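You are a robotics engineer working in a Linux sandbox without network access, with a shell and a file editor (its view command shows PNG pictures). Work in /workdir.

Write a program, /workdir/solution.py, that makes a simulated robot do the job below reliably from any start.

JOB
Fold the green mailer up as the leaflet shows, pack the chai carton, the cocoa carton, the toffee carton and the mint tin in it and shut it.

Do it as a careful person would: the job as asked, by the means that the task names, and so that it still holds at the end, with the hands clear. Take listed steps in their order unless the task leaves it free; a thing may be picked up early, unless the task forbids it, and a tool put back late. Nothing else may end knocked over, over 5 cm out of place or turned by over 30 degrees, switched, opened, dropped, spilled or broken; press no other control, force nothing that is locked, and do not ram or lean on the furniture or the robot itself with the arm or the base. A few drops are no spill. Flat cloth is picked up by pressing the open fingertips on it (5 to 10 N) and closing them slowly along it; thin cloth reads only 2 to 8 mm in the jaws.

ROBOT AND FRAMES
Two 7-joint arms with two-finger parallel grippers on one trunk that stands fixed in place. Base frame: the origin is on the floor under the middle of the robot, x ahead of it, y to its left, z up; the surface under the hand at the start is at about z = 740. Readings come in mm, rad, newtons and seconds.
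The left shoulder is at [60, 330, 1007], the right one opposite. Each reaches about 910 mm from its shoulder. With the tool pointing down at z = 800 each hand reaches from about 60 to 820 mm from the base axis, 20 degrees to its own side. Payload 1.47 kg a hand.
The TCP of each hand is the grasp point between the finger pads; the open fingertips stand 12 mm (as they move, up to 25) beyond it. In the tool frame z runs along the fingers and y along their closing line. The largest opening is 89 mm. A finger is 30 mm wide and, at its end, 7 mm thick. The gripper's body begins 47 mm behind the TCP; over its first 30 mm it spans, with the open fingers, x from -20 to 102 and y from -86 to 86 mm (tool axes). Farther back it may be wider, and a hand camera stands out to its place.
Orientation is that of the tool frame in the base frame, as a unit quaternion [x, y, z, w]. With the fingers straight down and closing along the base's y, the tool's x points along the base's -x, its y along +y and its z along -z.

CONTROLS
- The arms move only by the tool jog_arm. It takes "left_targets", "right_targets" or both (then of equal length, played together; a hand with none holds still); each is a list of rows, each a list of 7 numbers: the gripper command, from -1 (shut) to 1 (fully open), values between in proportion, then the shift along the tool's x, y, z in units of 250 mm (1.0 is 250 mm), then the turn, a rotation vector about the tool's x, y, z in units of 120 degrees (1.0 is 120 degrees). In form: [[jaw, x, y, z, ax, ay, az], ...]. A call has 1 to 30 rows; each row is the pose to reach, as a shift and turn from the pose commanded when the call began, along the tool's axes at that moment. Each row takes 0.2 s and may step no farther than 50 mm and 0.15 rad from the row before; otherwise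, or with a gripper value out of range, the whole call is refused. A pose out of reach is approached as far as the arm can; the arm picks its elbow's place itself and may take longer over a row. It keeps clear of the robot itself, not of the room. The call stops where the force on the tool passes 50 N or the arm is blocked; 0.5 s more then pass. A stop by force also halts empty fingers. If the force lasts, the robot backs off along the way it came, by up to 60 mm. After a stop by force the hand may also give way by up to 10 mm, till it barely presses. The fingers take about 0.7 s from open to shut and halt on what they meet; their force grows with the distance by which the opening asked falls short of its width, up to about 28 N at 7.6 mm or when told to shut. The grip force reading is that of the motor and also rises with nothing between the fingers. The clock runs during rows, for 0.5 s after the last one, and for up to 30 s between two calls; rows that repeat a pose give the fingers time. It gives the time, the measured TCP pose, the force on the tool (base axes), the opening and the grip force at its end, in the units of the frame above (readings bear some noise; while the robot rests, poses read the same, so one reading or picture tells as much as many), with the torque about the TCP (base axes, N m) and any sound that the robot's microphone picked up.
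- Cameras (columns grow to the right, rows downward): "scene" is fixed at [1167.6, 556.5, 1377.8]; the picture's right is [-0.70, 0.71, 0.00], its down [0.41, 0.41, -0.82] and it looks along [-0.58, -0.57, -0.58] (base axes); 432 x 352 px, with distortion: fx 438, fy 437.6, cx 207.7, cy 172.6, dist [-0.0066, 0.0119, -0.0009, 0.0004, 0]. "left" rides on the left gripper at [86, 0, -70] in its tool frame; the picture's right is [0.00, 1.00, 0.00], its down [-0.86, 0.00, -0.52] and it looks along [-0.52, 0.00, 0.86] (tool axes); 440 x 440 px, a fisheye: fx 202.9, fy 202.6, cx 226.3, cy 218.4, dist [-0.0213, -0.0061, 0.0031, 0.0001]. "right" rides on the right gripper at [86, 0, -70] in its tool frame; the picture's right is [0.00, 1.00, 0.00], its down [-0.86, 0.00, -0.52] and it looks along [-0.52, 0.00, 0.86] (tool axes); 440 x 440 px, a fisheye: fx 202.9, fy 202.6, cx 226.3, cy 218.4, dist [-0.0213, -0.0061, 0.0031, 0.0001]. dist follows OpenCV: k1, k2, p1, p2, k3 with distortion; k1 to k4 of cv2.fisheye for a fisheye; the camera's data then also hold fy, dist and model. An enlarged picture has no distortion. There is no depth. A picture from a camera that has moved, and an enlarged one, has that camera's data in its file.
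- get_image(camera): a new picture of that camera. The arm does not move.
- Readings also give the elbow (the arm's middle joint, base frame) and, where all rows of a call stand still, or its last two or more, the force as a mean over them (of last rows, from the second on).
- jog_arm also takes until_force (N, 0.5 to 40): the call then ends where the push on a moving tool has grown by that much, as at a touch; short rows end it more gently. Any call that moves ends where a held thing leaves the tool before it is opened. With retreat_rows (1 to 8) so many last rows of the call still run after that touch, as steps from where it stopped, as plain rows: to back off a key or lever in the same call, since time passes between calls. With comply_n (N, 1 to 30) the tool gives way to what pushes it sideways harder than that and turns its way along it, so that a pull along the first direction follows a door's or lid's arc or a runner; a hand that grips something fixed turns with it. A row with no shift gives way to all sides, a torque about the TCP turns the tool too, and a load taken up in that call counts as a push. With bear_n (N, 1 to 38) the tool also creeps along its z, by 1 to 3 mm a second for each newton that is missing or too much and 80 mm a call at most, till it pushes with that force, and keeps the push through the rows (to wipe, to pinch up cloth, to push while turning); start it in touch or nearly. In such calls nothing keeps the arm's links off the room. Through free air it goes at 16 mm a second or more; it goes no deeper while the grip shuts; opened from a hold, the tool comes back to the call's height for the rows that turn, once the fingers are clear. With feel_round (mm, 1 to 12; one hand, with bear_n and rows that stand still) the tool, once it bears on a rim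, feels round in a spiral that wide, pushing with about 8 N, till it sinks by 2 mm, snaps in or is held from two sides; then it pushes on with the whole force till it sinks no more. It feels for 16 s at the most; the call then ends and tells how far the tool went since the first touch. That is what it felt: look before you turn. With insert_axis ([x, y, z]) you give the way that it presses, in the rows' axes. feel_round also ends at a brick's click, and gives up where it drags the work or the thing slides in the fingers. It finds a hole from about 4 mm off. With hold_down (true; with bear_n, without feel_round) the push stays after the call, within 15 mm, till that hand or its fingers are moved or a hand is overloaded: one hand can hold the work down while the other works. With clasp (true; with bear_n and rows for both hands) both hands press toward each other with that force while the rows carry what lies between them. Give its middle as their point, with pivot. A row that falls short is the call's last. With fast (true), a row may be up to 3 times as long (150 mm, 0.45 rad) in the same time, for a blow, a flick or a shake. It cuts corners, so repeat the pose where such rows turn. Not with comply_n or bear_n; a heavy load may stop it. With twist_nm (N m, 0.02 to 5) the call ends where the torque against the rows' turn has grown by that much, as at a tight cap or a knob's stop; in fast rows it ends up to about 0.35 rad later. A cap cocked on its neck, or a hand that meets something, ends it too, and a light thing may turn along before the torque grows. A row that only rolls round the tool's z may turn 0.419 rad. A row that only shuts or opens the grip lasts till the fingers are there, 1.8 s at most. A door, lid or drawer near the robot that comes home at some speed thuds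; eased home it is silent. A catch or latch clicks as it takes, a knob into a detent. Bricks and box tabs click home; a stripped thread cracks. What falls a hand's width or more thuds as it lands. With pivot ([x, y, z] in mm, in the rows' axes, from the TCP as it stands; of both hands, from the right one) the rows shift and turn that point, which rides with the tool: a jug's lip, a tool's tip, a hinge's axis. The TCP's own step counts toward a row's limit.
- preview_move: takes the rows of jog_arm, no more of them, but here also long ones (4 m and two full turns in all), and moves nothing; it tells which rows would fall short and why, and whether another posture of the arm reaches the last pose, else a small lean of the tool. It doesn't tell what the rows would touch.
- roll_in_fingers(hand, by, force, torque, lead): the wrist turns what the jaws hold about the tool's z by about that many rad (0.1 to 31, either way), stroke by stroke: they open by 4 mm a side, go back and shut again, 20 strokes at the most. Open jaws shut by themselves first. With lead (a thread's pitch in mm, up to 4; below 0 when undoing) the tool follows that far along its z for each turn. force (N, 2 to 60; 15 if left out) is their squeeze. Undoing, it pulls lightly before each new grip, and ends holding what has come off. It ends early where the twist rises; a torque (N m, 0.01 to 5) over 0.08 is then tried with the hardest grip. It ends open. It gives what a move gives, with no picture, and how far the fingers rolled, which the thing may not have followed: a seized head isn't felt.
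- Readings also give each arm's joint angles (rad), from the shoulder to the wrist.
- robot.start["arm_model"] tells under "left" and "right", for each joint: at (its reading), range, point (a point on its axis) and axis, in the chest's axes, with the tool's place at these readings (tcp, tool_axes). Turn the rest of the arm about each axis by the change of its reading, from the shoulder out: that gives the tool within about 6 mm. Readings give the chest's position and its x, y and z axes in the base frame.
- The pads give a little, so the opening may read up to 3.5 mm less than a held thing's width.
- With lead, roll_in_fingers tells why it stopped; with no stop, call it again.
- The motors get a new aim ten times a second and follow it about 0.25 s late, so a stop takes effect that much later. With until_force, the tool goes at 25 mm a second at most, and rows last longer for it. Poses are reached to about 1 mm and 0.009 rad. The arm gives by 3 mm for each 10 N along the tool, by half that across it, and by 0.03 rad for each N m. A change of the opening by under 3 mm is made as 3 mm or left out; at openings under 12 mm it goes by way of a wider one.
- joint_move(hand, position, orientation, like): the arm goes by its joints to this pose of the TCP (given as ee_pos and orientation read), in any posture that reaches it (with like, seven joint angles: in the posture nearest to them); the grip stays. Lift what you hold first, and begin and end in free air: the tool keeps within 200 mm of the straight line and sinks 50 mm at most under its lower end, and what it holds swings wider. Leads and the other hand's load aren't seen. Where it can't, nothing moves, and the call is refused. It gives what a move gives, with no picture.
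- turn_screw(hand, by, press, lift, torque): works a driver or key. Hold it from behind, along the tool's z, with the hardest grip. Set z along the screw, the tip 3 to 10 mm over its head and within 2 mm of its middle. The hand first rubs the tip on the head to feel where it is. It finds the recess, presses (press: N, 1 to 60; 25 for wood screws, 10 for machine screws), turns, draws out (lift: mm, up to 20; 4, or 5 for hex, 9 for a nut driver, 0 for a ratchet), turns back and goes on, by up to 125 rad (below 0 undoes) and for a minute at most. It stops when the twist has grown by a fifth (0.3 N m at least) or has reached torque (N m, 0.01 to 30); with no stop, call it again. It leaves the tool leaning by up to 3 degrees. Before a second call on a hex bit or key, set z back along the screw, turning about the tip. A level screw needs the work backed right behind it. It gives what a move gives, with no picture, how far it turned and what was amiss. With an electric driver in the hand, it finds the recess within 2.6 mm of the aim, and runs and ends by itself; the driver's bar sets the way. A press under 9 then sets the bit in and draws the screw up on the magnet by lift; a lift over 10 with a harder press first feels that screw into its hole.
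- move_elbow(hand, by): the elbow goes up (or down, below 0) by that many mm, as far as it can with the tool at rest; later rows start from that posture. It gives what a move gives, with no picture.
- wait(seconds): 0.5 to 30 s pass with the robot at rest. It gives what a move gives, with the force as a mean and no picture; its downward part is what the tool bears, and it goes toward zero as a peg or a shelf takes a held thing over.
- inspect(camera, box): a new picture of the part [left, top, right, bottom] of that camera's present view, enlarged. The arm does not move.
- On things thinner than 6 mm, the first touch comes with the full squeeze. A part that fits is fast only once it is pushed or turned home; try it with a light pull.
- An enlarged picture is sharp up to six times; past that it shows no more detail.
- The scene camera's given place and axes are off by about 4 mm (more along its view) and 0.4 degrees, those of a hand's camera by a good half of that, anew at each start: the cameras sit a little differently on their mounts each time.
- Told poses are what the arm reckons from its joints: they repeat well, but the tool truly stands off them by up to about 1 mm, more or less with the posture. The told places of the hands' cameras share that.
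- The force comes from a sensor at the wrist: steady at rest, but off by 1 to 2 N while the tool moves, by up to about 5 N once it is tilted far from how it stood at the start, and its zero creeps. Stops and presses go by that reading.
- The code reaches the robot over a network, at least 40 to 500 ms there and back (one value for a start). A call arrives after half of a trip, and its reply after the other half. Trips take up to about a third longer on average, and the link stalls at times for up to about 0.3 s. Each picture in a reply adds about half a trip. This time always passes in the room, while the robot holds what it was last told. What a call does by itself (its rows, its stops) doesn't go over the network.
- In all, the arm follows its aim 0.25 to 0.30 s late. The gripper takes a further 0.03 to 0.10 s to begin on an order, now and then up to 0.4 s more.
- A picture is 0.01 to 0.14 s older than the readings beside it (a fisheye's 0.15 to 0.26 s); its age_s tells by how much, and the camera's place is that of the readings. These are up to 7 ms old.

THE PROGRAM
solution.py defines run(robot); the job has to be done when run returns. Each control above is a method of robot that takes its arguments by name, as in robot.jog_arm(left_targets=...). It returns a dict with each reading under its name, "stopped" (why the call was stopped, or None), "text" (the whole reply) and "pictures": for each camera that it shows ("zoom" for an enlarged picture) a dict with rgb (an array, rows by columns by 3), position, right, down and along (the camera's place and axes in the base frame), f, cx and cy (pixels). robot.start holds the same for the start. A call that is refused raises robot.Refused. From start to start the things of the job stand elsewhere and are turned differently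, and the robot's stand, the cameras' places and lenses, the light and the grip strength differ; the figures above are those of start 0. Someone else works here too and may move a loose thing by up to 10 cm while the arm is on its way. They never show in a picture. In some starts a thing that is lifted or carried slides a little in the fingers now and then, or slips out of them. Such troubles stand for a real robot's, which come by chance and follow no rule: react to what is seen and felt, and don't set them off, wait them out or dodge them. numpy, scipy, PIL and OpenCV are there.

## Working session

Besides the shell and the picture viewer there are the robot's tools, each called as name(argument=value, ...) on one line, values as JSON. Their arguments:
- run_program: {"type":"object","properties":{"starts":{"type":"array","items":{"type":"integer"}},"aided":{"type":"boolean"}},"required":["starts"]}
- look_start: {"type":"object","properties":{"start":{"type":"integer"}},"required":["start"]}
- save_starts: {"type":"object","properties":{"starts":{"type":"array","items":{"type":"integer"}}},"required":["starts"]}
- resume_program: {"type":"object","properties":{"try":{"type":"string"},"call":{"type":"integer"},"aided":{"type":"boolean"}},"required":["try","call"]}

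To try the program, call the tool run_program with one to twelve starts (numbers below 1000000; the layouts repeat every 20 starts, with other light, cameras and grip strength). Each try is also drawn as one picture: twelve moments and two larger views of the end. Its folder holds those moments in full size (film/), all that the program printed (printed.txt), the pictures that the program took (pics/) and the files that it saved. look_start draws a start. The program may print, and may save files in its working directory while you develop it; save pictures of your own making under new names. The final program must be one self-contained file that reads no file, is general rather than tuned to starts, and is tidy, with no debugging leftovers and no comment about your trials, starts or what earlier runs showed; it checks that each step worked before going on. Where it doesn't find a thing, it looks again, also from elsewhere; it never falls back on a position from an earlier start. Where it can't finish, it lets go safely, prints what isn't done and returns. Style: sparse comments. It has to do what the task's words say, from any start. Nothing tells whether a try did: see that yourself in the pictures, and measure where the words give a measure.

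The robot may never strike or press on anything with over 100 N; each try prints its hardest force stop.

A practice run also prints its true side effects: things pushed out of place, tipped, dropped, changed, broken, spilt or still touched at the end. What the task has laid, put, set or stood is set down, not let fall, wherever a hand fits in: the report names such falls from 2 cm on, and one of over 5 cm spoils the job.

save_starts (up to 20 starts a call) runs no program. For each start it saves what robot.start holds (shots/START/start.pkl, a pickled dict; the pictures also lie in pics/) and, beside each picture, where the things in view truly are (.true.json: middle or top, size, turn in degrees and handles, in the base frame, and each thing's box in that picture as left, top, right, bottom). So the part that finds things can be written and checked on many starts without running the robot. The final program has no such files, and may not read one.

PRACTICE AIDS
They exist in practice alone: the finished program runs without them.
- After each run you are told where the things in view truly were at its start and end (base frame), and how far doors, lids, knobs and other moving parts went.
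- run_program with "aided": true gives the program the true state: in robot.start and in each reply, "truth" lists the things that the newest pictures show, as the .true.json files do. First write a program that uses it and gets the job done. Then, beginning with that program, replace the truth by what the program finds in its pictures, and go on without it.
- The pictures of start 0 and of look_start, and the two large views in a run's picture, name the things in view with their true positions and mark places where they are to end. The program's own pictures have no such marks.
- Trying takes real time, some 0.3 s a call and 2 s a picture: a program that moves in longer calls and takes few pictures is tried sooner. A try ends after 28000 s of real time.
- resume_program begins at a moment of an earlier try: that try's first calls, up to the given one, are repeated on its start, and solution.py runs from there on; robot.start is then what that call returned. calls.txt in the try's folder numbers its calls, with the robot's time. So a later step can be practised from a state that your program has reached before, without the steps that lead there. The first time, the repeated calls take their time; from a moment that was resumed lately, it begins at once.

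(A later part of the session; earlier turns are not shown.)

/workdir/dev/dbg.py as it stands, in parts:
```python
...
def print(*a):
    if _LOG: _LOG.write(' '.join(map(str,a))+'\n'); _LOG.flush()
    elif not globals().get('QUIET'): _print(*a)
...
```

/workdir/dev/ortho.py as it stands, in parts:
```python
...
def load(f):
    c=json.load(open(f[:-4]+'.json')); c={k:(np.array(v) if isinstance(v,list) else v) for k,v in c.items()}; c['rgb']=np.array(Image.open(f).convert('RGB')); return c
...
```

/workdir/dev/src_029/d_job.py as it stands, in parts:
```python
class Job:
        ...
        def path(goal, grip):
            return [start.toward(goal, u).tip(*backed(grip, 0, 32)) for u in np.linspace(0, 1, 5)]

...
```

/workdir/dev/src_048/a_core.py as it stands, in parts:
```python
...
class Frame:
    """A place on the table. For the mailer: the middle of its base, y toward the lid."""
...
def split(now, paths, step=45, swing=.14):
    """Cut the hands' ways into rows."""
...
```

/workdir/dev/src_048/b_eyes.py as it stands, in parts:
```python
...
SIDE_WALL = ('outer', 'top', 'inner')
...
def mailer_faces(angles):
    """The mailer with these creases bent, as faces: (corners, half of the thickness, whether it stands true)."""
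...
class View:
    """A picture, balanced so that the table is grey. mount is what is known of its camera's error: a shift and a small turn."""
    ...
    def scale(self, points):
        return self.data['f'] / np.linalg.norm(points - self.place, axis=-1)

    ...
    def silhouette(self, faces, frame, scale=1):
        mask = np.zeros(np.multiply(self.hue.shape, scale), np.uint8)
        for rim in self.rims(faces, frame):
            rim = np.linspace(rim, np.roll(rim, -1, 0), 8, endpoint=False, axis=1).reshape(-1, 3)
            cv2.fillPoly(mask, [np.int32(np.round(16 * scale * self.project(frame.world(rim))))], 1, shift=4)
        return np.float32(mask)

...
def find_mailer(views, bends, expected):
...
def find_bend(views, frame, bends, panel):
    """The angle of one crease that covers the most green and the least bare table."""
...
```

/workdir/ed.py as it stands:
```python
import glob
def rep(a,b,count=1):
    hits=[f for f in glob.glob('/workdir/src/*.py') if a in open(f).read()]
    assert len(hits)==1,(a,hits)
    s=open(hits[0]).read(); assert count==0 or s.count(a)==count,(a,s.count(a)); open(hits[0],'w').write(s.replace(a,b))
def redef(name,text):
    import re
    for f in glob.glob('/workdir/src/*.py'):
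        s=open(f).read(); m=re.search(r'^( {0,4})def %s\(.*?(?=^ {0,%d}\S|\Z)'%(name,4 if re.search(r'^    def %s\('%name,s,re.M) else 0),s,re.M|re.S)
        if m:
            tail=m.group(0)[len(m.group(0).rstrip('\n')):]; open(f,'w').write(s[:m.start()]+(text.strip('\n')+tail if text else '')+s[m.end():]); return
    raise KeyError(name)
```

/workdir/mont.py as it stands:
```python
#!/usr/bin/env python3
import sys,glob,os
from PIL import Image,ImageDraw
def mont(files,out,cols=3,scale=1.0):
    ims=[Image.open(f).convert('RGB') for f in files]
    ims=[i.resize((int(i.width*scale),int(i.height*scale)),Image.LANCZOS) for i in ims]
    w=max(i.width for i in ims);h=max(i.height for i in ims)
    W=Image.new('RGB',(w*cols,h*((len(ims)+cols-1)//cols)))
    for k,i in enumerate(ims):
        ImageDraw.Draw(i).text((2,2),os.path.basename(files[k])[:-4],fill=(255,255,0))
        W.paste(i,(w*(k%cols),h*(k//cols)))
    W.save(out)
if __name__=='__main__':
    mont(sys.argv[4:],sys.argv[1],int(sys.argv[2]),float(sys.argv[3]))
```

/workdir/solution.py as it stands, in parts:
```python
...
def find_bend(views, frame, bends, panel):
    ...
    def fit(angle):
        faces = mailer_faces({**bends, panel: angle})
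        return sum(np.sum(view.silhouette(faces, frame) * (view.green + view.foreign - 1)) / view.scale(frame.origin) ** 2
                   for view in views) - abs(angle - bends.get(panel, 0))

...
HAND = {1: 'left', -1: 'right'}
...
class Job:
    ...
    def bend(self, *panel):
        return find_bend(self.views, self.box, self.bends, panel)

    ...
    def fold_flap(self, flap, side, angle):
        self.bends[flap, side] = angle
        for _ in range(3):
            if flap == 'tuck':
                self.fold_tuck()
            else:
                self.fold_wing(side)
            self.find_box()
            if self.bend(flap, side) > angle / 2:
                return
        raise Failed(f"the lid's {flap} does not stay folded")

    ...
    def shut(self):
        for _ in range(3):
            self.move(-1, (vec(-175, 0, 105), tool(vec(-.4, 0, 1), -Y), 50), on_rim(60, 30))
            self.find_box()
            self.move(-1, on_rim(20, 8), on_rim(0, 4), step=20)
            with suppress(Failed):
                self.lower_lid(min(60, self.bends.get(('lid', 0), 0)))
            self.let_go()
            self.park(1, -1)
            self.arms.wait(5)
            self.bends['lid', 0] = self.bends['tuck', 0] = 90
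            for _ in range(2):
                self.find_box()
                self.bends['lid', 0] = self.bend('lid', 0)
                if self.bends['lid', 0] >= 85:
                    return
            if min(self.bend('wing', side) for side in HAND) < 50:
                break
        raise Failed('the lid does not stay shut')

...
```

```bash
cd /workdir && cat > dev/verify.py <<'EOF'
import sys,glob,json,numpy as np
from PIL import Image,ImageDraw
run=sys.argv[1]; dirs=sorted(glob.glob(f'runs/{run}_*')); S=290
W=Image.new('RGB',(S*5,S*2*((len(dirs)+4)//5)))
for k,d in enumerate(dirs):
    n=d.split('start')[1]
    pair=[sorted(glob.glob(f'{d}/pics/*_{c}.png'))[-8] for c in('left','right')]
    def g(f):
        a=np.asarray(Image.open(f).convert('RGB')).astype(int); return ((a[...,1]>a[...,0]+15)&(a[...,1]>a[...,2]+5)).mean()
    a=Image.open(max(pair,key=g)).convert('RGB').crop((70,70,380,380)).resize((S,S),Image.LANCZOS)
    f=sorted(glob.glob(f'{d}/pics/*_left.png'))[-1]
    im=Image.open(f).convert('RGB'); A=np.asarray(im).astype(int); m=(A[...,1]>A[...,0]+15)&(A[...,1]>A[...,2]+5); v,u=[int(np.median(x)) for x in np.nonzero(m)]
    b=im.crop((u-85,v-85,u+85,v+85)).resize((S,S),Image.LANCZOS)
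    ImageDraw.Draw(a).text((3,3),n,fill=(255,255,0))
    W.paste(a,(S*(k%5),2*S*(k//5))); W.paste(b,(S*(k%5),2*S*(k//5)+S))
    # kinds of look, from the hand cameras' places
    L=[[json.load(open(x)) for x in sorted(glob.glob(f'{d}/pics/*_{c}.json'))] for c in('left','right')]
    ids=[x.split('/')[-1][:3] for x in sorted(glob.glob(f'{d}/pics/*_scene.png'))]
    both=[i for i,(l,r) in enumerate(zip(*L)) if abs(l['position'][1]-r['position'][1]-260)<12 and abs(l['position'][0]-r['position'][0])<12 and l['position'][0]>650]
    print(n,'looks',len(ids),'searches at',[ids[i] for i in both],'looks in pack',len(ids)-7-both[0])
W.save('/tmp/verify.png')
EOF
python3 dev/verify.py 048
```

```text
4000 looks 44 searches at ['018', '206', '239'] looks in pack 34
4001 looks 42 searches at ['204'] looks in pack 19
4002 looks 42 searches at ['211'] looks in pack 19
4003 looks 41 searches at ['187', '201'] looks in pack 19
4004 looks 51 searches at ['211', '268'] looks in pack 26
4005 looks 47 searches at ['193', '225', '257'] looks in pack 25
4006 looks 47 searches at ['248', '280', '375'] looks in pack 21
4007 looks 47 searches at ['281'] looks in pack 19
4008 looks 46 searches at ['209', '249', '254', '347'] looks in pack 23
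4009 looks 47 searches at ['223'] looks in pack 23
```

View /tmp/verify.png

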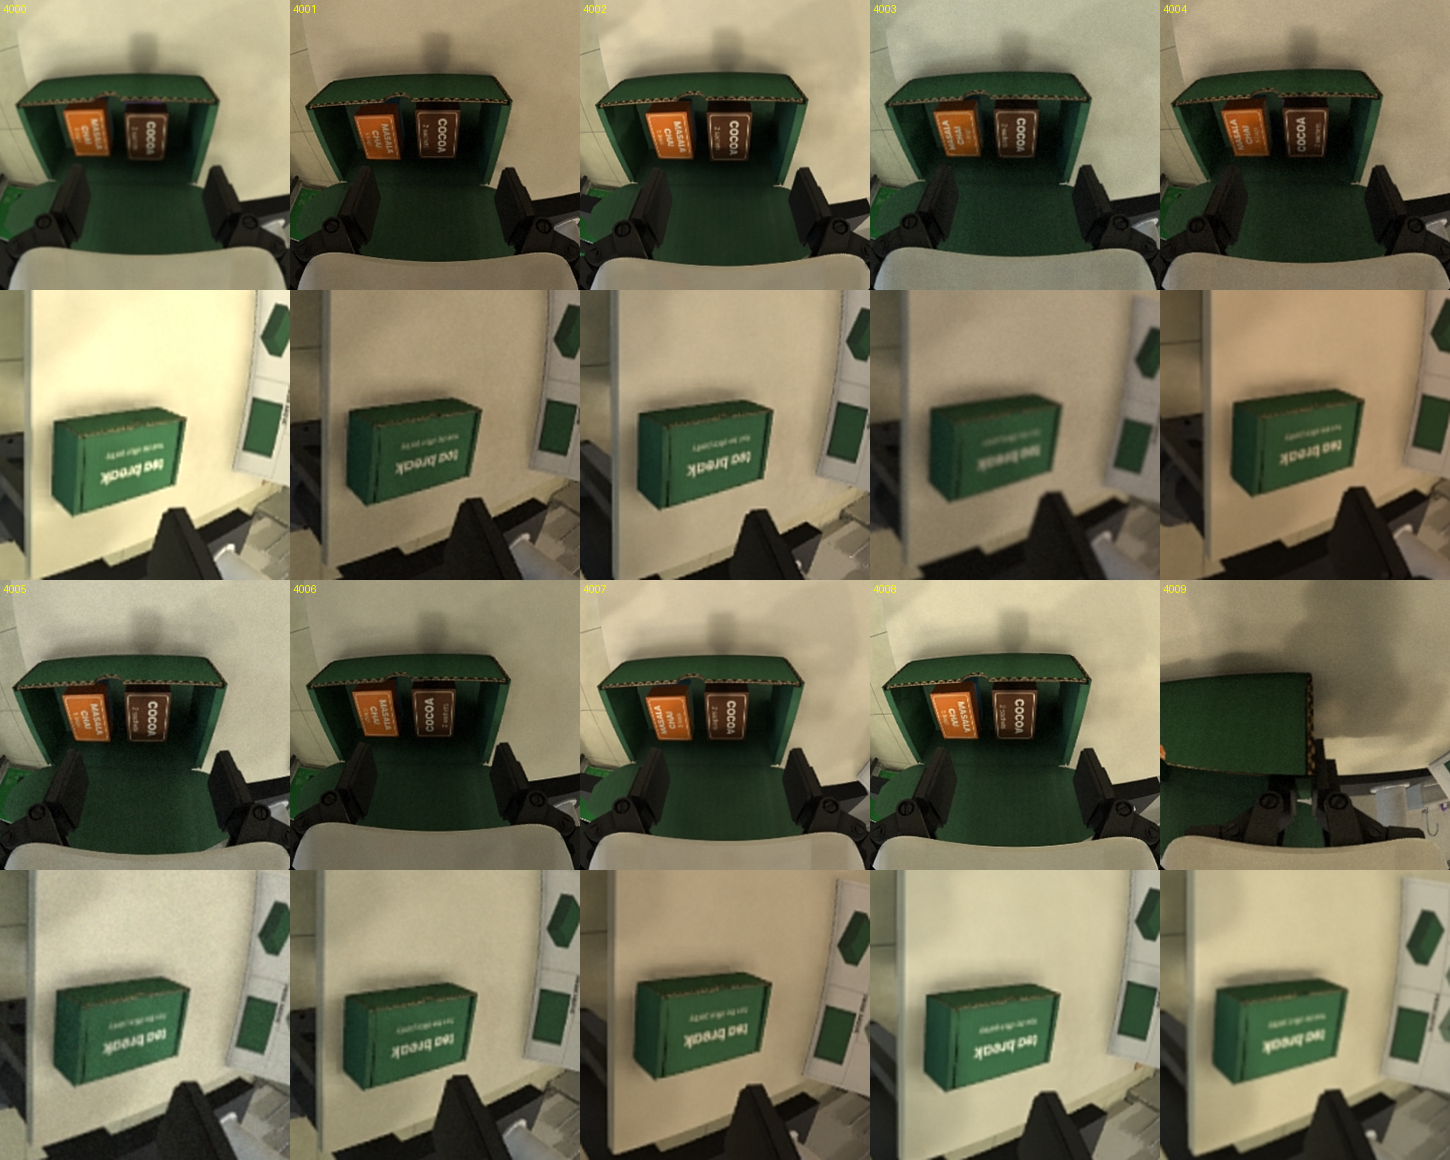

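```bash
cd /workdir && cat > /tmp/v2.py <<'EOF'
import glob,json,numpy as np
from PIL import Image,ImageDraw
for d in sorted(glob.glob('runs/048_*')):
    n=d[-4:]
    J=[sorted(glob.glob(f'{d}/pics/*_{c}.json')) for c in('left','right')]
    ids=[int(x.split('/')[-1][:3])-1 for x in J[0]]
    P=[[json.load(open(x))['position'] for x in j] for j in J]
    s=[i for i,(l,r) in enumerate(zip(*P)) if i>8 and abs(l[1]-r[1]-260)<12 and abs(l[0]-r[0])<12 and l[0]>600]
    out=[]
    for i in range(s[0],len(ids)):
        l,r=P[0][i],P[1][i]; h,p=('L',l) if l[2]<r[2] else ('R',r)
        out.append('%d:%s'%(ids[i],'SEARCH' if i in s else '%s%.0f,%.0f'%(h,p[0]/10,p[1]/10)))
    print(n,' '.join(out if n=='4009' else out[:-7]))
EOF
python3 /tmp/v2.py; python3 mont.py /tmp/m.png 4 0.85 $(ls runs/048_start4009/pics/*_scene.png | tail -n 12)
```

```text
4000 206:SEARCH 213:R84,-17 224:R65,-8 231:R76,-9 239:SEARCH 249:R59,14 256:R81,-5 267:R71,-4 274:R68,-14 282:R66,9 292:R59,9 299:R79,3 310:R70,13 317:L76,23 325:L66,14 335:L59,14 342:R80,-14 353:R76,-16 359:R70,-6 367:R66,8 377:R59,8
4001 204:SEARCH 210:R77,-2 221:R66,1 227:L72,14 235:L66,14 245:L58,14 252:R81,-13 263:R78,-14 269:R71,-24 277:R65,9 287:R58,9 294:L79,11 305:L68,9 311:L72,17 319:L66,14 329:L58,14 336:L77,10 344:L66,8 354:L58,8
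4002 211:SEARCH 217:R78,-26 225:R67,4 235:R60,4 243:R83,-22 254:R79,-23 260:R72,-32 268:R67,-1 278:R60,-1 285:L81,9 296:L70,10 303:L74,16 311:L67,5 321:L60,4 328:R78,-14 339:R72,-17 345:R71,-24 353:R67,-2 363:R60,-1
4003 187:SEARCH 193:R76,-19 201:SEARCH 211:R59,14 218:R76,-3 229:R65,-5 235:R72,-12 243:R66,9 253:R59,9 260:L82,14 271:L79,18 278:L70,26 286:L66,14 296:L59,14 303:R80,-7 314:R73,-12 321:R78,-14 329:R66,8 339:R59,8
4004 211:SEARCH 217:L81,7 228:L75,12 235:L76,6 245:L71,4 251:L68,19 260:L66,14 268:SEARCH 274:L69,21 282:L66,14 292:L59,14 299:R81,-13 310:R71,-13 316:R77,-10 324:R66,9 334:R59,9 342:L81,16 353:L74,17 359:L69,25 367:L66,15 377:L59,15 384:R75,-3 395:R71,-6 401:R75,-4 409:R66,9 419:R58,8
4005 193:SEARCH 200:R85,-15 210:R66,-13 217:R75,-6 225:SEARCH 231:R85,-16 242:R67,-13 249:R77,-9 257:SEARCH 267:R59,14 274:R76,-4 285:R74,-5 291:R76,-5 299:R66,9 309:R59,9 317:R81,-13 328:R67,2 334:L71,5 342:L66,15 352:L59,14 359:L80,10 370:L71,14 377:L78,15 385:L66,8 395:L59,8
4006 248:SEARCH 254:R77,-13 265:R69,-11 272:R73,-14 280:SEARCH 290:R58,14 297:R72,-9 305:R65,9 315:R59,9 323:L68,8 331:L66,15 341:L59,15 349:R78,-0 360:R68,-5 367:R74,-9 375:SEARCH 381:L73,0 392:L71,1 398:L72,1 406:L66,9 416:L59,9
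4007 281:SEARCH 288:R81,-26 296:R67,4 306:R60,4 314:R80,-12 325:R71,-14 332:R76,-23 340:R67,-1 350:R60,-1 357:R85,-27 368:R75,-20 375:R70,-30 383:R67,5 393:R60,5 400:L78,1 411:L70,-7 417:R73,-19 425:R67,-1 435:R60,-1
4008 209:SEARCH 215:R83,-21 226:R65,-19 232:R70,-14 241:R67,4 249:SEARCH 254:SEARCH 261:R70,-13 269:R67,4 279:R60,4 286:R68,-18 294:R67,-1 304:R60,-1 312:R68,-25 320:R67,4 330:R60,4 337:R86,-26 347:SEARCH 353:R84,-20 364:R79,-23 370:R70,-29 378:R67,-1 388:R60,-2
4009 223:SEARCH 229:R81,-24 240:R75,-25 246:R79,-28 254:R67,4 264:R60,4 272:R80,-7 283:R74,-11 289:R76,-22 297:R67,-1 307:R60,-1 314:L79,6 325:L70,7 331:L66,17 339:L67,4 349:L60,4 356:R85,-27 367:R74,-20 374:R79,-17 382:R67,-1 392:R60,-2 400:R65,-11 413:R62,-7 422:R62,-7 431:R62,-7 440:R62,-7 447:R62,-7 461:L62,10 470:R47,-25 502:L65,30
```

View /tmp/m.png

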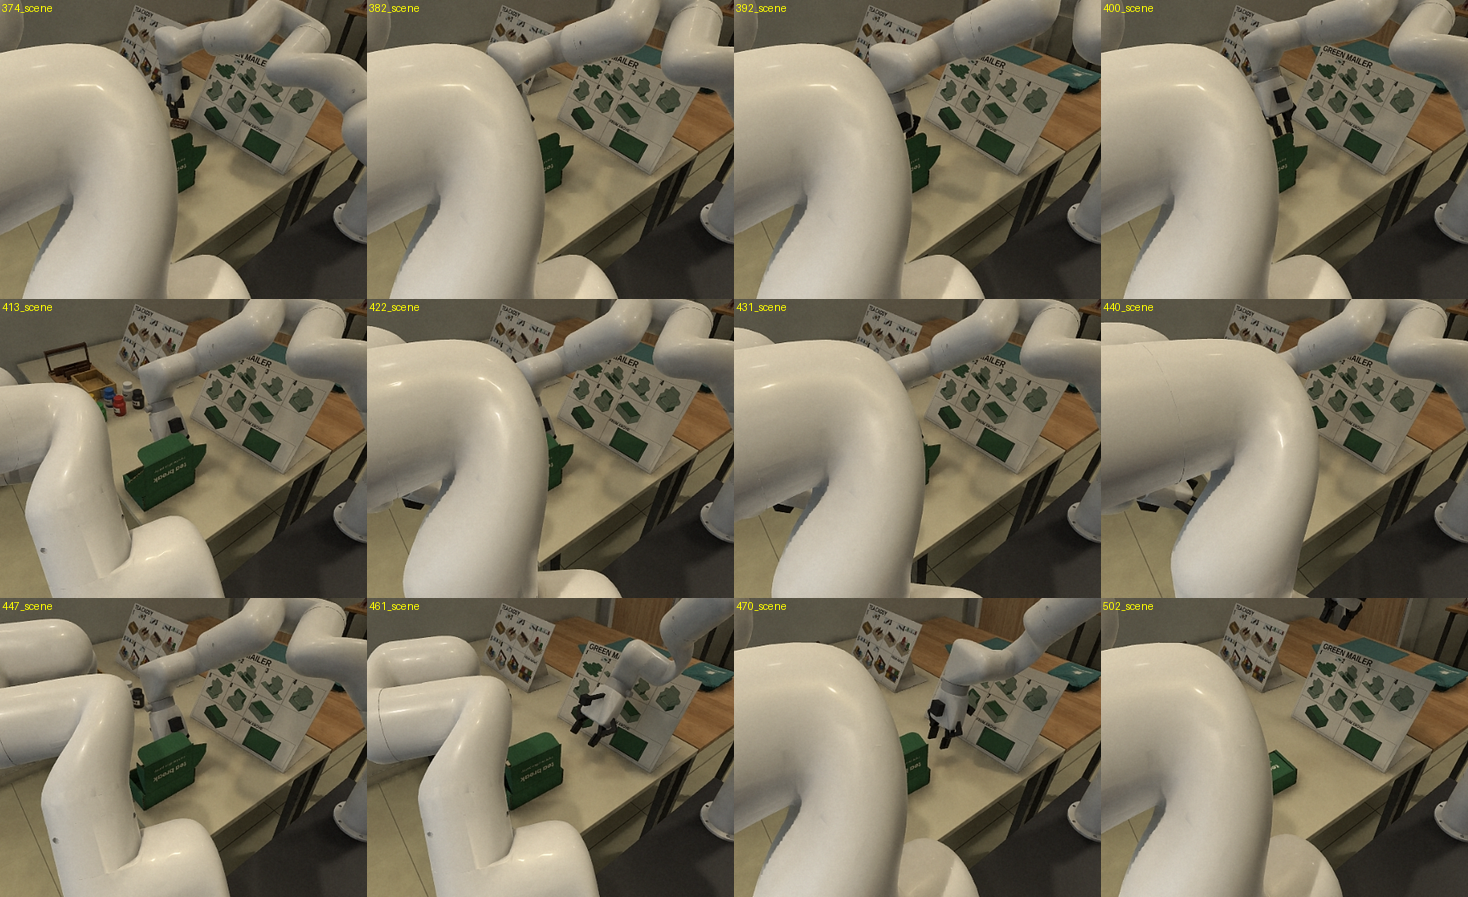

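```bash
cd /workdir && P=runs/048_start4009/pics; python3 mont.py /tmp/m.png 4 0.85 $P/394_right.png $P/423_left.png $P/432_left.png $P/441_left.png $P/414_left.png $P/424_right.png runs/048_start4000/pics/409_left.png runs/048_start4000/pics/408_scene.png; sed -n 1,135p src/b_eyes.py
```

```text
def rectangle(x0, x1, y0, y1):
    return [(x0, y0), (x1, y0), (x1, y1), (x0, y1)]


def mirrored(half):
    return half + [(-x, y) for x, y in half[::-1]]


def cut_blank():
    """The mailer's panels as {(name, side): (parent, point on the crease, its axis, outline)}, lying flat."""
    base, front, back, lid = ('base', 0), ('front', 0), ('back', 0), ('lid', 0)
    ear = [(85, 108), (107.8, 106.7), (132.8, 92.3), (132.8, 59.3), (128.5, 55), (85, 55)]
    wing = [(77, 112.5), (86, 113.6), (97, 119.3), (116, 138.3), (126.2, 154.3), (126.2, 186), (77, 203.6)]
    panels = {base: (None, 0 * X, X, rectangle(-88.2, 88.2, -51.6, 51.6)),
              front: (base, -51.6 * Y, -X, mirrored([(86, -51.6), (86, -110), (11, -110), (5, -100)])),
              back: (base, 51.6 * Y, X, rectangle(-86, 86, 51.6, 109.6)),
              lid: (back, 109.6 * Y, X, rectangle(-77, 77, 109.6, 209.2)),
              ('tuck', 0): (lid, 209.2 * Y, X, mirrored([(72.7, 209.2), (72.7, 240), (68, 254), (60, 259.5), (50, 261.7)]))}
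    for side in (1, -1):
        for name, parent, crease, outline in (
                ('front ear', front, 85, [(x, -y) for x, y in ear]), ('back ear', back, 85, ear), ('wing', lid, 77, wing),
                ('outer', base, 88.2, rectangle(88.2, 146.4, -53, 53)),
                ('top', ('outer', side), 146.4, rectangle(146.4, 153.1, -49, 49)),
                ('inner', ('top', side), 153.1, [(153.1, -48.7), (210, -46), (210, 46), (153.1, 48.7)])):
            panels[name, side] = parent, side * crease * X, -side * Y, [(side * x, y) for x, y in outline]
    return panels


PANELS = cut_blank()
SIDE_WALL = ('outer', 'top', 'inner')
LAST_WALL = 'inner', 1
BALANCE = vec(0, 48, 0)
SIZES = {'mint tin': (54, 36, 18), 'toffee carton': (55, 36, 20), 'chai carton': (58, 40, 22), 'cocoa carton': (60, 40, 20)}
HUES = {'mint tin': (200, 222), 'toffee carton': (240, 275), 'chai carton': (12, 34), 'cocoa carton': (0, 32)}
GREEN = (135, 175)


def mailer_faces(angles):
    """The mailer with these creases bent, as faces: (corners, half of the thickness, whether it stands true)."""
    placed, faces = {None: (np.eye(3), 0 * X)}, []
    for name, (parent, crease, axis, outline) in PANELS.items():
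        (axes, origin), bend = placed[parent], turn(axis, angles.get(name, 0))
        axes, origin = placed[name] = axes @ bend, origin + axes @ (crease - bend @ crease)
        true = name[0] in SIDE_WALL or name[0] in ('front', 'back') and LAST_WALL in angles
        faces.append((np.array(outline) @ axes[:, :2].T + origin + 1.5 * Z, 1.5 * axes[:, 2], true))
    return faces


def block_faces(size):
    foot = np.column_stack([np.array(rectangle(-.5, .5, -.5, .5)) * size[:2], np.zeros(4)])
    top = foot + size[2] * Z
    return [(face, 0 * Z, True) for face in (top, *(np.array([foot[i - 1], foot[i], top[i], top[i - 1]]) for i in range(4)))]


def grid(*axes):
    return np.stack(np.meshgrid(*axes, indexing='ij'), -1).astype(float)


def ramp(values, low, high):
    return np.clip((values - low) / (high - low), 0, 1).astype(np.float32)


def sample(image, pixels):
    return map_coordinates(image, [pixels[..., 1], pixels[..., 0]], order=1, cval=np.nan)


class View:
    """A picture, balanced so that the table is grey. mount is what is known of its camera's error: a shift and a small turn."""

    def __init__(self, camera, data, mount, grey=None):
        self.camera, self.data, self.mount = camera, data, mount
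        self.place = vec(*data['position'])
        self.axes = np.array([data['right'], data['down'], data['along']], float)
        self.rgb = cv2.GaussianBlur(np.asarray(data['rgb'], np.float32), (0, 0), .6)
        self.grey = self.table_colour() if grey is None else grey
        self.rgb *= np.float32(160 / self.grey)
        self.hue, self.saturation, self.value = cv2.split(cv2.cvtColor(self.rgb, cv2.COLOR_RGB2HSV))
        self.green = self.tinted(GREEN)

    def project(self, points):
        ray = (points - self.place) @ self.axes.T - self.mount[:3]
        x, y, z = np.moveaxis(ray @ Rot.from_rotvec(self.mount[3:]).as_matrix(), -1, 0)
        k = self.data.get('dist', [0] * 5)
        if self.data.get('model') == 'fisheye':
            r = np.hypot(x, y) + 1e-9
            angle = np.arctan2(r, z)
            scale = angle * np.polyval([*k[::-1], 1], np.minimum(angle, 1.4) ** 2) / r
            x, y = x * scale, y * scale
        else:
            x, y = x / z, y / z
            r2 = x * x + y * y
            scale = np.polyval([k[4], k[1], k[0], 1], r2) + 2 * k[2] * y + 2 * k[3] * x
            x, y = x * scale + k[3] * r2, y * scale + k[2] * r2
        return np.stack([self.data['cx'] + self.data['f'] * x, self.data['cy'] + self.data.get('fy', self.data['f']) * y], -1)

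    def tinted(self, hues):
        off = np.abs(wrap(self.hue - np.mean(hues))) - np.ptp(hues) / 2
        return ramp(off, 6, 0) * ramp(self.saturation, .08, .25) * ramp(self.value * self.saturation, 5, 12)

    def coloured(self, name):
        bright = ramp(self.value * self.saturation, 42, 65)
        return self.tinted(HUES[name]) * self.foreign * {'chai carton': bright, 'cocoa carton': 1 - bright}.get(name, 1)

    def scale(self, points):
        return self.data['f'] / np.linalg.norm(points - self.place, axis=-1)

    def at(self, image, points):
        return sample(image, self.project(points))

    def colours(self, points):
        pixels = self.project(points)
        return np.stack([sample(self.rgb[..., i], pixels) for i in range(3)], -1)

    def table_colour(self):
        seen = self.colours(grid(np.arange(400, 950, 10), np.arange(-280, 130, 10), [TABLE]).reshape(-1, 3))
        seen = seen[seen[:, 1] > 30]
        return np.median(seen[seen[:, 0] >= np.percentile(seen[:, 0], 60)], 0)

    @cached_property
    def foreign(self):
        """How unlike the table's each pixel's colour is, whatever its shade."""
        tint = np.linalg.norm(np.diff(np.log(self.rgb + 12), axis=-1), axis=-1)
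        return np.maximum(ramp(tint, .04, .2), ramp(self.value, 72, 48))

    def rims(self, faces, frame):
        eye = frame.local(self.place)
        return [corners + half * np.sign(half @ (eye - corners[0])) for corners, half, _ in faces]

    def silhouette(self, faces, frame, scale=1):
        mask = np.zeros(np.multiply(self.hue.shape, scale), np.uint8)
        for rim in self.rims(faces, frame):
            rim = np.linspace(rim, np.roll(rim, -1, 0), 8, endpoint=False, axis=1).reshape(-1, 3)
            cv2.fillPoly(mask, [np.int32(np.round(16 * scale * self.project(frame.world(rim))))], 1, shift=4)
```

View /tmp/m.png

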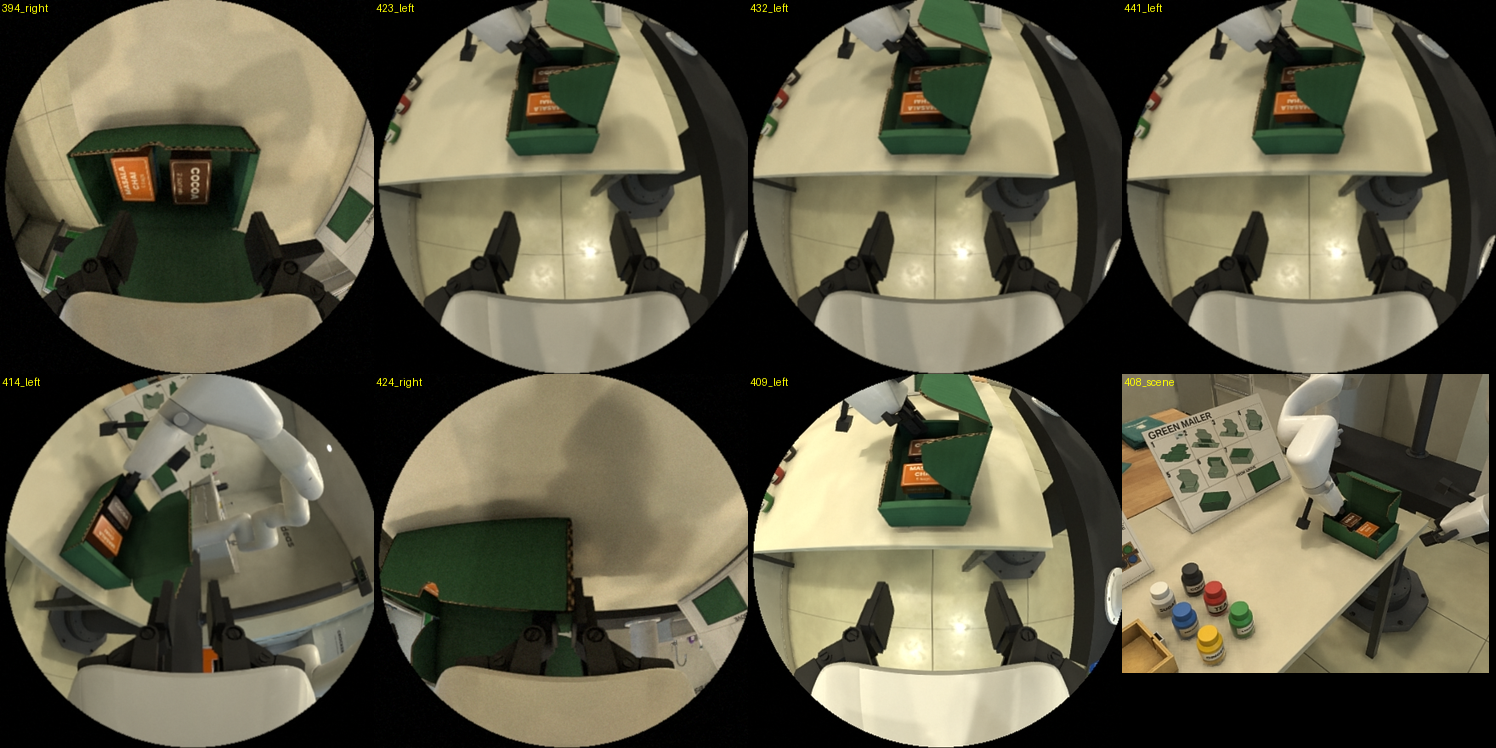

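```bash
cd /workdir; sed -n 135,235p src/b_eyes.py; cat runs/048_start4009/pics/423_left.json | cut -c1-700; echo; ls runs/048_start4009/pics/*scene.json | head -3; grep -n "def \|json" dev/loc.py | head -20
```

```text
            cv2.fillPoly(mask, [np.int32(np.round(16 * scale * self.project(frame.world(rim))))], 1, shift=4)
        return np.float32(mask)

    def outline(self, faces, frame, step):
        """Points on a thing's silhouette in its frame, the picture's step for 1 mm outward, and which are sure."""
        points, along, sure = [], [], []
        for rim, (*_, true) in zip(self.rims(faces, frame), faces):
            for a, b in zip(rim, np.roll(rim, -1, 0)):
                count = int(np.linalg.norm(b - a) / step) + 1
                points += [a + (i + .5) / count * (b - a) for i in range(count)]
                along += [unit(b - a)] * count
                sure += [true or max(a[2], b[2]) < 5] * count
        points, mask = np.array(points), self.silhouette(faces, frame, 2)
        pixels = self.project(frame.world(points))
        across = (self.project(frame.world(points + along)) - pixels)[:, ::-1] * [1, -1]
        across *= (self.scale(frame.world(points)) / np.linalg.norm(across, axis=1))[:, None]
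        way = np.nan_to_num(sample(mask, 2 * (pixels - 6 * across)) - sample(mask, 2 * (pixels + 6 * across)))
        keep = (np.abs(way) > .9) & (sample(mask, 2 * (pixels + 3 * way[:, None] * across)) < .5)
        return points[keep], (way[:, None] * across)[keep], np.array(sure)[keep]


def contrast(views, image, faces, frame, shifts=0 * X, gap=4):
    """How well a thing's silhouette shows in the views if it lies at this place, 1 at best."""
    total, count = 0, 1
    for view in views:
        points, out, _ = view.outline(faces, frame, 3 * gap)
        pixels = view.project(frame.world(points) + np.reshape(shifts, (-1, 1, 3)))
        total += np.nansum(sample(image(view), pixels - gap * out) - sample(image(view), pixels + gap * out), 1)
        count += len(points)
    return total / count


def search(views, image, faces, frames, reach, step):
    """The best place within reach of one of these."""
    steps = np.arange(-(reach // step), reach // step + 1) * step
    shifts = grid(steps, steps, [0]).reshape(-1, 3)
    scores = np.array([contrast(views, image, faces, frame, shifts, step) for frame in frames])
    i, k = np.unravel_index(scores.argmax(), scores.shape)
    return Frame(*(frames[i].origin + shifts[k])[:2], frames[i].yaw)


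def edges_near(view, image, faces, frame, reach):
    """Sure points of a silhouette, their outward steps, and where the picture shows them."""
    points, out, sure = view.outline(faces, frame, 5)
    line = view.project(frame.world(points)) + np.linspace(-reach, reach, 41)[:, None, None] * out
    pixel = out / np.linalg.norm(out, axis=1, keepdims=True)

    def drop(values, width):
        return np.nan_to_num(sample(values, line - width * pixel) - sample(values, line + width * pixel))

    strength = np.linalg.norm([drop(view.rgb[..., i], .7) for i in range(3)], axis=0) * (drop(image(view), 2.5) > .4)
    best = strength.argmax(0)
    found = sure & (best % 40 > 0)
    return points[found], out[found], line[best, np.arange(len(best))][found]


def refine(views, image, faces, frame, reaches=(8, 5, 3), calibrate=False):
    """Fit a thing's place, and the cameras' mounts if asked, to the edges near its silhouette."""
    mounts = {view.camera: view.mount for view in views if calibrate}
    slack = np.ravel([vec(3, 3, 5, .005, .005, .005) * (1 if camera == 'scene' else .5) for camera in mounts])

    def misfit(values):
        for mount, part in zip(mounts.values(), (values[4:] * slack).reshape(-1, 6)):
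            mount[:] = part
        errors = [values[3:] * 2, (values[:3] - first) / 30]
        for view, (points, out, seen) in edges.items():
            size = np.linalg.norm(out, axis=1)
            off = np.sum((view.project(Frame(*values[:3]).world(points)) - seen) * out, 1) / size + values[3]
            errors.append(np.arctan(off / np.hypot(.7, .5 * size) * 4 / reach) * reach / 4)
        return np.concatenate(errors)

    first = vec(*frame.origin[:2], frame.yaw)
    values = np.r_[first, 0, np.ravel(list(mounts.values())) / slack]
    for reach in reaches:
        edges = {view: edges_near(view, image, faces, frame, reach) for view in views}
        values = least_squares(misfit, values, max_nfev=25).x
        misfit(values)
        frame = Frame(*values[:3])
    return frame


def green(view):
    return view.green


def foreign(view):
    return view.foreign


def find_blank(views):
    spots = grid(np.arange(200, 900, 5), np.arange(-400, 500, 5), [TABLE + 3])[:, :, 0]
    seen = np.nan_to_num([view.at(view.green, spots) for view in views]).sum(0) > 1.3
    _, labels, stats, _ = cv2.connectedComponentsWithStats(cv2.dilate(np.uint8(seen), np.ones((5, 5), np.uint8)))
    if len(stats) < 2:
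        return None
    middle = spots[labels == 1 + stats[1:, 4].argmax()].mean(0)
    faces, frames = mailer_faces({}), [Frame(*(middle - turn(Z, yaw) @ BALANCE)[:2], yaw) for yaw in range(0, 360, 6)]
    frame = refine(views, green, faces, search(views, green, faces, frames, 60, 12), (18, 12, 8, 4))
    return frame if contrast(views, green, faces, frame, gap=8)[0] > .25 else None


{"position": [469.3, 195.7, 965.5], "right": [-0.9996, 0.0275, 0.0043], "down": [0.0262, 0.981, -0.1924], "along": [-0.0095, -0.1923, -0.9813], "f": 202.9, "cx": 226.3, "cy": 218.4, "fy": 202.6, "dist": [-0.0213, -0.0061, 0.0031, 0.0001], "model": "fisheye", "age_s": 0.172}

runs/048_start4009/pics/000_scene.json
runs/048_start4009/pics/006_scene.json
runs/048_start4009/pics/012_scene.json
5:    def __init__(s,a): pass
7:def setup(**k):
```

```bash
cd /workdir && cat > dev/flapset.py <<'EOF'
import sys,glob,json,numpy as np
sys.path.insert(0,'/workdir')
from PIL import Image
exec(''.join(open(f).read() for f in sorted(glob.glob('/workdir/src/*.py'))))
TRAY={('front',0):90,('back',0):90,**{(n,s):90 for s in(1,-1) for n in('front ear','back ear',*SIDE_WALL)}}
def looks(d):
    F=list(zip(*[sorted(glob.glob(f'{d}/pics/*_{c}.json')) for c in('scene','left','right')]))
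    def load(i,greys=(None,)*3):
        return [View(c,{**json.load(open(f)),'rgb':np.asarray(Image.open(f[:-4]+'png').convert('RGB'))},np.zeros(6),g) for c,f,g in zip(('scene','left','right'),F[i],greys)]
    greys=[v.grey for v in load(1)]
    P=np.array([[json.load(open(f))['position'] for f in t] for t in F])
    return P,lambda i:load(i,greys)
def flap_looks(d):
    P,load=looks(d)
    same=[i for i in range(len(P)-12,len(P)-1) if np.linalg.norm(P[i,2]-P[i+1,2])<6 and P[i,2,2]<900]
    if not same: return []
    k,e=same[0],same[-1]+1
    guess=Frame(P[k,2,0]-137,P[k,2,1]+85,90); out=[]
    b={**TRAY,('tuck',0):72}; out.append((k,('tuck',0),b))
    b={**b,('wing',1):92}; out+=[(i,('wing',1),b) for i in range(k+1,e)]
    b={**b,('wing',-1):92}; out.append((e+1,('wing',-1),b))
    return [(load(i),guess,p,b) for i,p,b in out]
if __name__=='__main__':
    for views,guess,p,b in flap_looks('runs/048_start4009')[1:4]:
        f=find_mailer(views,b,guess); print(p,f.origin.round(),round(f.yaw,1),find_bend(views,f,b,p))
        for v in views:
            s=np.array([np.sum(v.silhouette(mailer_faces({**b,p:a}),f)*(v.green+v.foreign-1))/v.scale(f.origin)**2 for a in range(-10,131,20)])
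            print('  ',v.camera,(s-s[5]).round())
EOF
python3 dev/flapset.py
```

```text
('wing', 1) [484.  14. 740.] 90.2 40
   scene [55. 55. 55. 41. 10.  0. 31. 55.]
   left [-4373.  -921.   110.   117.    94.     0.   -84.  -214.]
   right [-247.  -76.  -67.  -54.  -49.    0. -472. -691.]
('wing', 1) [484.  15. 740.] 90.0 50
   scene [43. 43. 43. 27. -5.  0. 23. 43.]
   left [-3861.  -316.   123.   138.   105.     0.  -119.  -233.]
   right [ -88.  -56.  -51.  -42.  -39.    0. -260. -401.]
('wing', 1) [483.  15. 740.] 89.9 40
   scene [37. 37. 37. 32. 11.  0. 21. 37.]
   left [-3920.  -393.   155.   156.   112.     0.  -111.  -179.]
   right [-108.  -66.  -57.  -49.  -41.    0. -307. -449.]
```

```bash
cd /workdir && cat > /tmp/fl.py <<'EOF'
import os; os.environ['OMP_NUM_THREADS']=os.environ['OPENBLAS_NUM_THREADS']='1'
import sys; sys.path.insert(0,'/workdir/dev')
from flapset import *
from multiprocessing import Pool
A=np.arange(-10,131,5)
def curve(views,f,b,p):
    return np.array([sum(np.sum(v.silhouette(mailer_faces({**b,p:a}),f)*(v.green+v.foreign-1))/v.scale(f.origin)**2 for v in views) for a in A])
def one(d):
    out=[]
    if 'packed and shut' not in open(d+'/printed.txt').read(): return out
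    for views,guess,p,b in flap_looks(d):
        f=find_mailer(views,b,guess)
        if not f: continue
        out.append((str(p),d[-4:],b[p],curve(views,f,b,p)))
        if p[0]=='tuck': out.append(('flat wing',d[-4:],92,curve(views,f,b,('wing',1))))
    P,load=looks(d); b={**b,('lid',0):90,('tuck',0):90}; views=load(len(P)-1); f=find_mailer(views,b,guess)
    if f: out.append(('lid',d[-4:],90,curve(views,f,b,('lid',0))))
    return out
cv2.setNumThreads(1)
R=sum(Pool(4).map(one,sorted(sum([glob.glob(f'runs/{r}_*') for r in('042','044','045','048')],[]))),[])
for kind in sorted({r[0] for r in R}):
    S=[r for r in R if r[0]==kind]; print(kind,len(S))
    for w in(1,3,6,10):
        a=sorted((int(A[(c-w*np.abs(A-e)).argmax()]),n) for _,n,e,c in S); print('  w',w,a[:4],'..',a[-2:])
EOF
timeout 550 python3 /tmp/fl.py
```

```text
('tuck', 0) 37
  w 1 [(70, '3005'), (70, '4001'), (70, '4009'), (80, '4008')] .. [(130, '4004'), (130, '4006')]
  w 3 [(70, '3005'), (70, '4001'), (70, '4009'), (80, '4008')] .. [(130, '4004'), (130, '4006')]
  w 6 [(70, '3005'), (70, '4001'), (70, '4009'), (80, '4008')] .. [(130, '4004'), (130, '4006')]
  w 10 [(70, '3005'), (70, '4001'), (70, '4009'), (80, '4008')] .. [(125, '2014'), (130, '4006')]
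('wing', -1) 37
  w 1 [(55, '3005'), (85, '1004'), (85, '2011'), (85, '4003')] .. [(125, '2013'), (125, '2014')]
  w 3 [(55, '3005'), (85, '1004'), (85, '2011'), (85, '4003')] .. [(105, '4000'), (125, '2014')]
  w 6 [(55, '3005'), (85, '1004'), (85, '2011'), (90, '1003')] .. [(105, '1001'), (105, '4000')]
  w 10 [(55, '3005'), (85, '1004'), (85, '2011'), (90, '1003')] .. [(105, '1001'), (105, '4000')]
('wing', 1) 39
  w 1 [(40, '4009'), (40, '4009'), (45, '2019'), (50, '2013')] .. [(100, '2017'), (100, '3000')]
  w 3 [(45, '2019'), (50, '2013'), (50, '2014'), (50, '4009')] .. [(100, '2017'), (100, '3000')]
  w 6 [(45, '2019'), (50, '2013'), (50, '2014'), (55, '1000')] .. [(100, '2017'), (100, '3000')]
  w 10 [(50, '2013'), (85, '3002'), (90, '1000'), (90, '1002')] .. [(100, '1008'), (100, '3000')]
flat wing 37
  w 1 [(-10, '2015'), (-10, '2016'), (-10, '3002'), (-10, '3003')] .. [(10, '4001'), (10, '4006')]
  w 3 [(-10, '2015'), (-10, '3002'), (-10, '3003'), (-10, '4008')] .. [(10, '4001'), (10, '4006')]
  w 6 [(-10, '2015'), (-10, '3002'), (-10, '4008'), (-5, '1001')] .. [(15, '2017'), (15, '4003')]
  w 10 [(-10, '2015'), (-10, '3002'), (-10, '4008'), (-5, '1001')] .. [(15, '2017'), (15, '4003')]
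lid 37
  w 1 [(85, '4001'), (90, '2016'), (90, '2017'), (90, '3005')] .. [(120, '4009'), (125, '1002')]
  w 3 [(85, '3004'), (85, '4001'), (90, '1003'), (90, '2016')] .. [(120, '4003'), (125, '1002')]
  w 6 [(85, '4001'), (90, '1000'), (90, '1001'), (90, '1003')] .. [(120, '1006'), (120, '4002')]
  w 10 [(85, '4001'), (90, '1000'), (90, '1001'), (90, '1002')] .. [(105, '1004'), (105, '4009')]
```

```bash
cd /workdir && python3 - <<'EOF'
from ed import *
rep("for view in views) - abs(angle - bends.get(panel, 0))","for view in views) - 3 * abs(angle - bends.get(panel, 0))")
rep("if self.bend(flap, side) > angle / 2:","if self.bend(flap, side) > 25:")
rep("if min(self.bend('wing', side) for side in HAND) < 50:","if min(self.bend('wing', side) for side in HAND) < 40:")
EOF
cat src/*.py > solution.py && python3 -m py_compile solution.py && rm -rf dev/src_049 && cp -r src dev/src_049 && cp solution.py dev/solution_049.py && diff dev/solution_048.py solution.py; grep -n "#" solution.py
```

```text
491c491
<                    for view in views) - abs(angle - bends.get(panel, 0))
---
>                    for view in views) - 3 * abs(angle - bends.get(panel, 0))
1237c1237
<             if self.bend(flap, side) > angle / 2:
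---
>             if self.bend(flap, side) > 25:
1270c1270
<             if min(self.bend('wing', side) for side in HAND) < 50:
---
>             if min(self.bend('wing', side) for side in HAND) < 40:
482:    # The finished tray's cut edges are brown.
561:# The mailer is worked with its lid toward the robot: side +1 (its +x) is the left hand's.
569:# Ways of the shut fingertips, in and out: x, y, height, and the hand's outward and backward slope.
```

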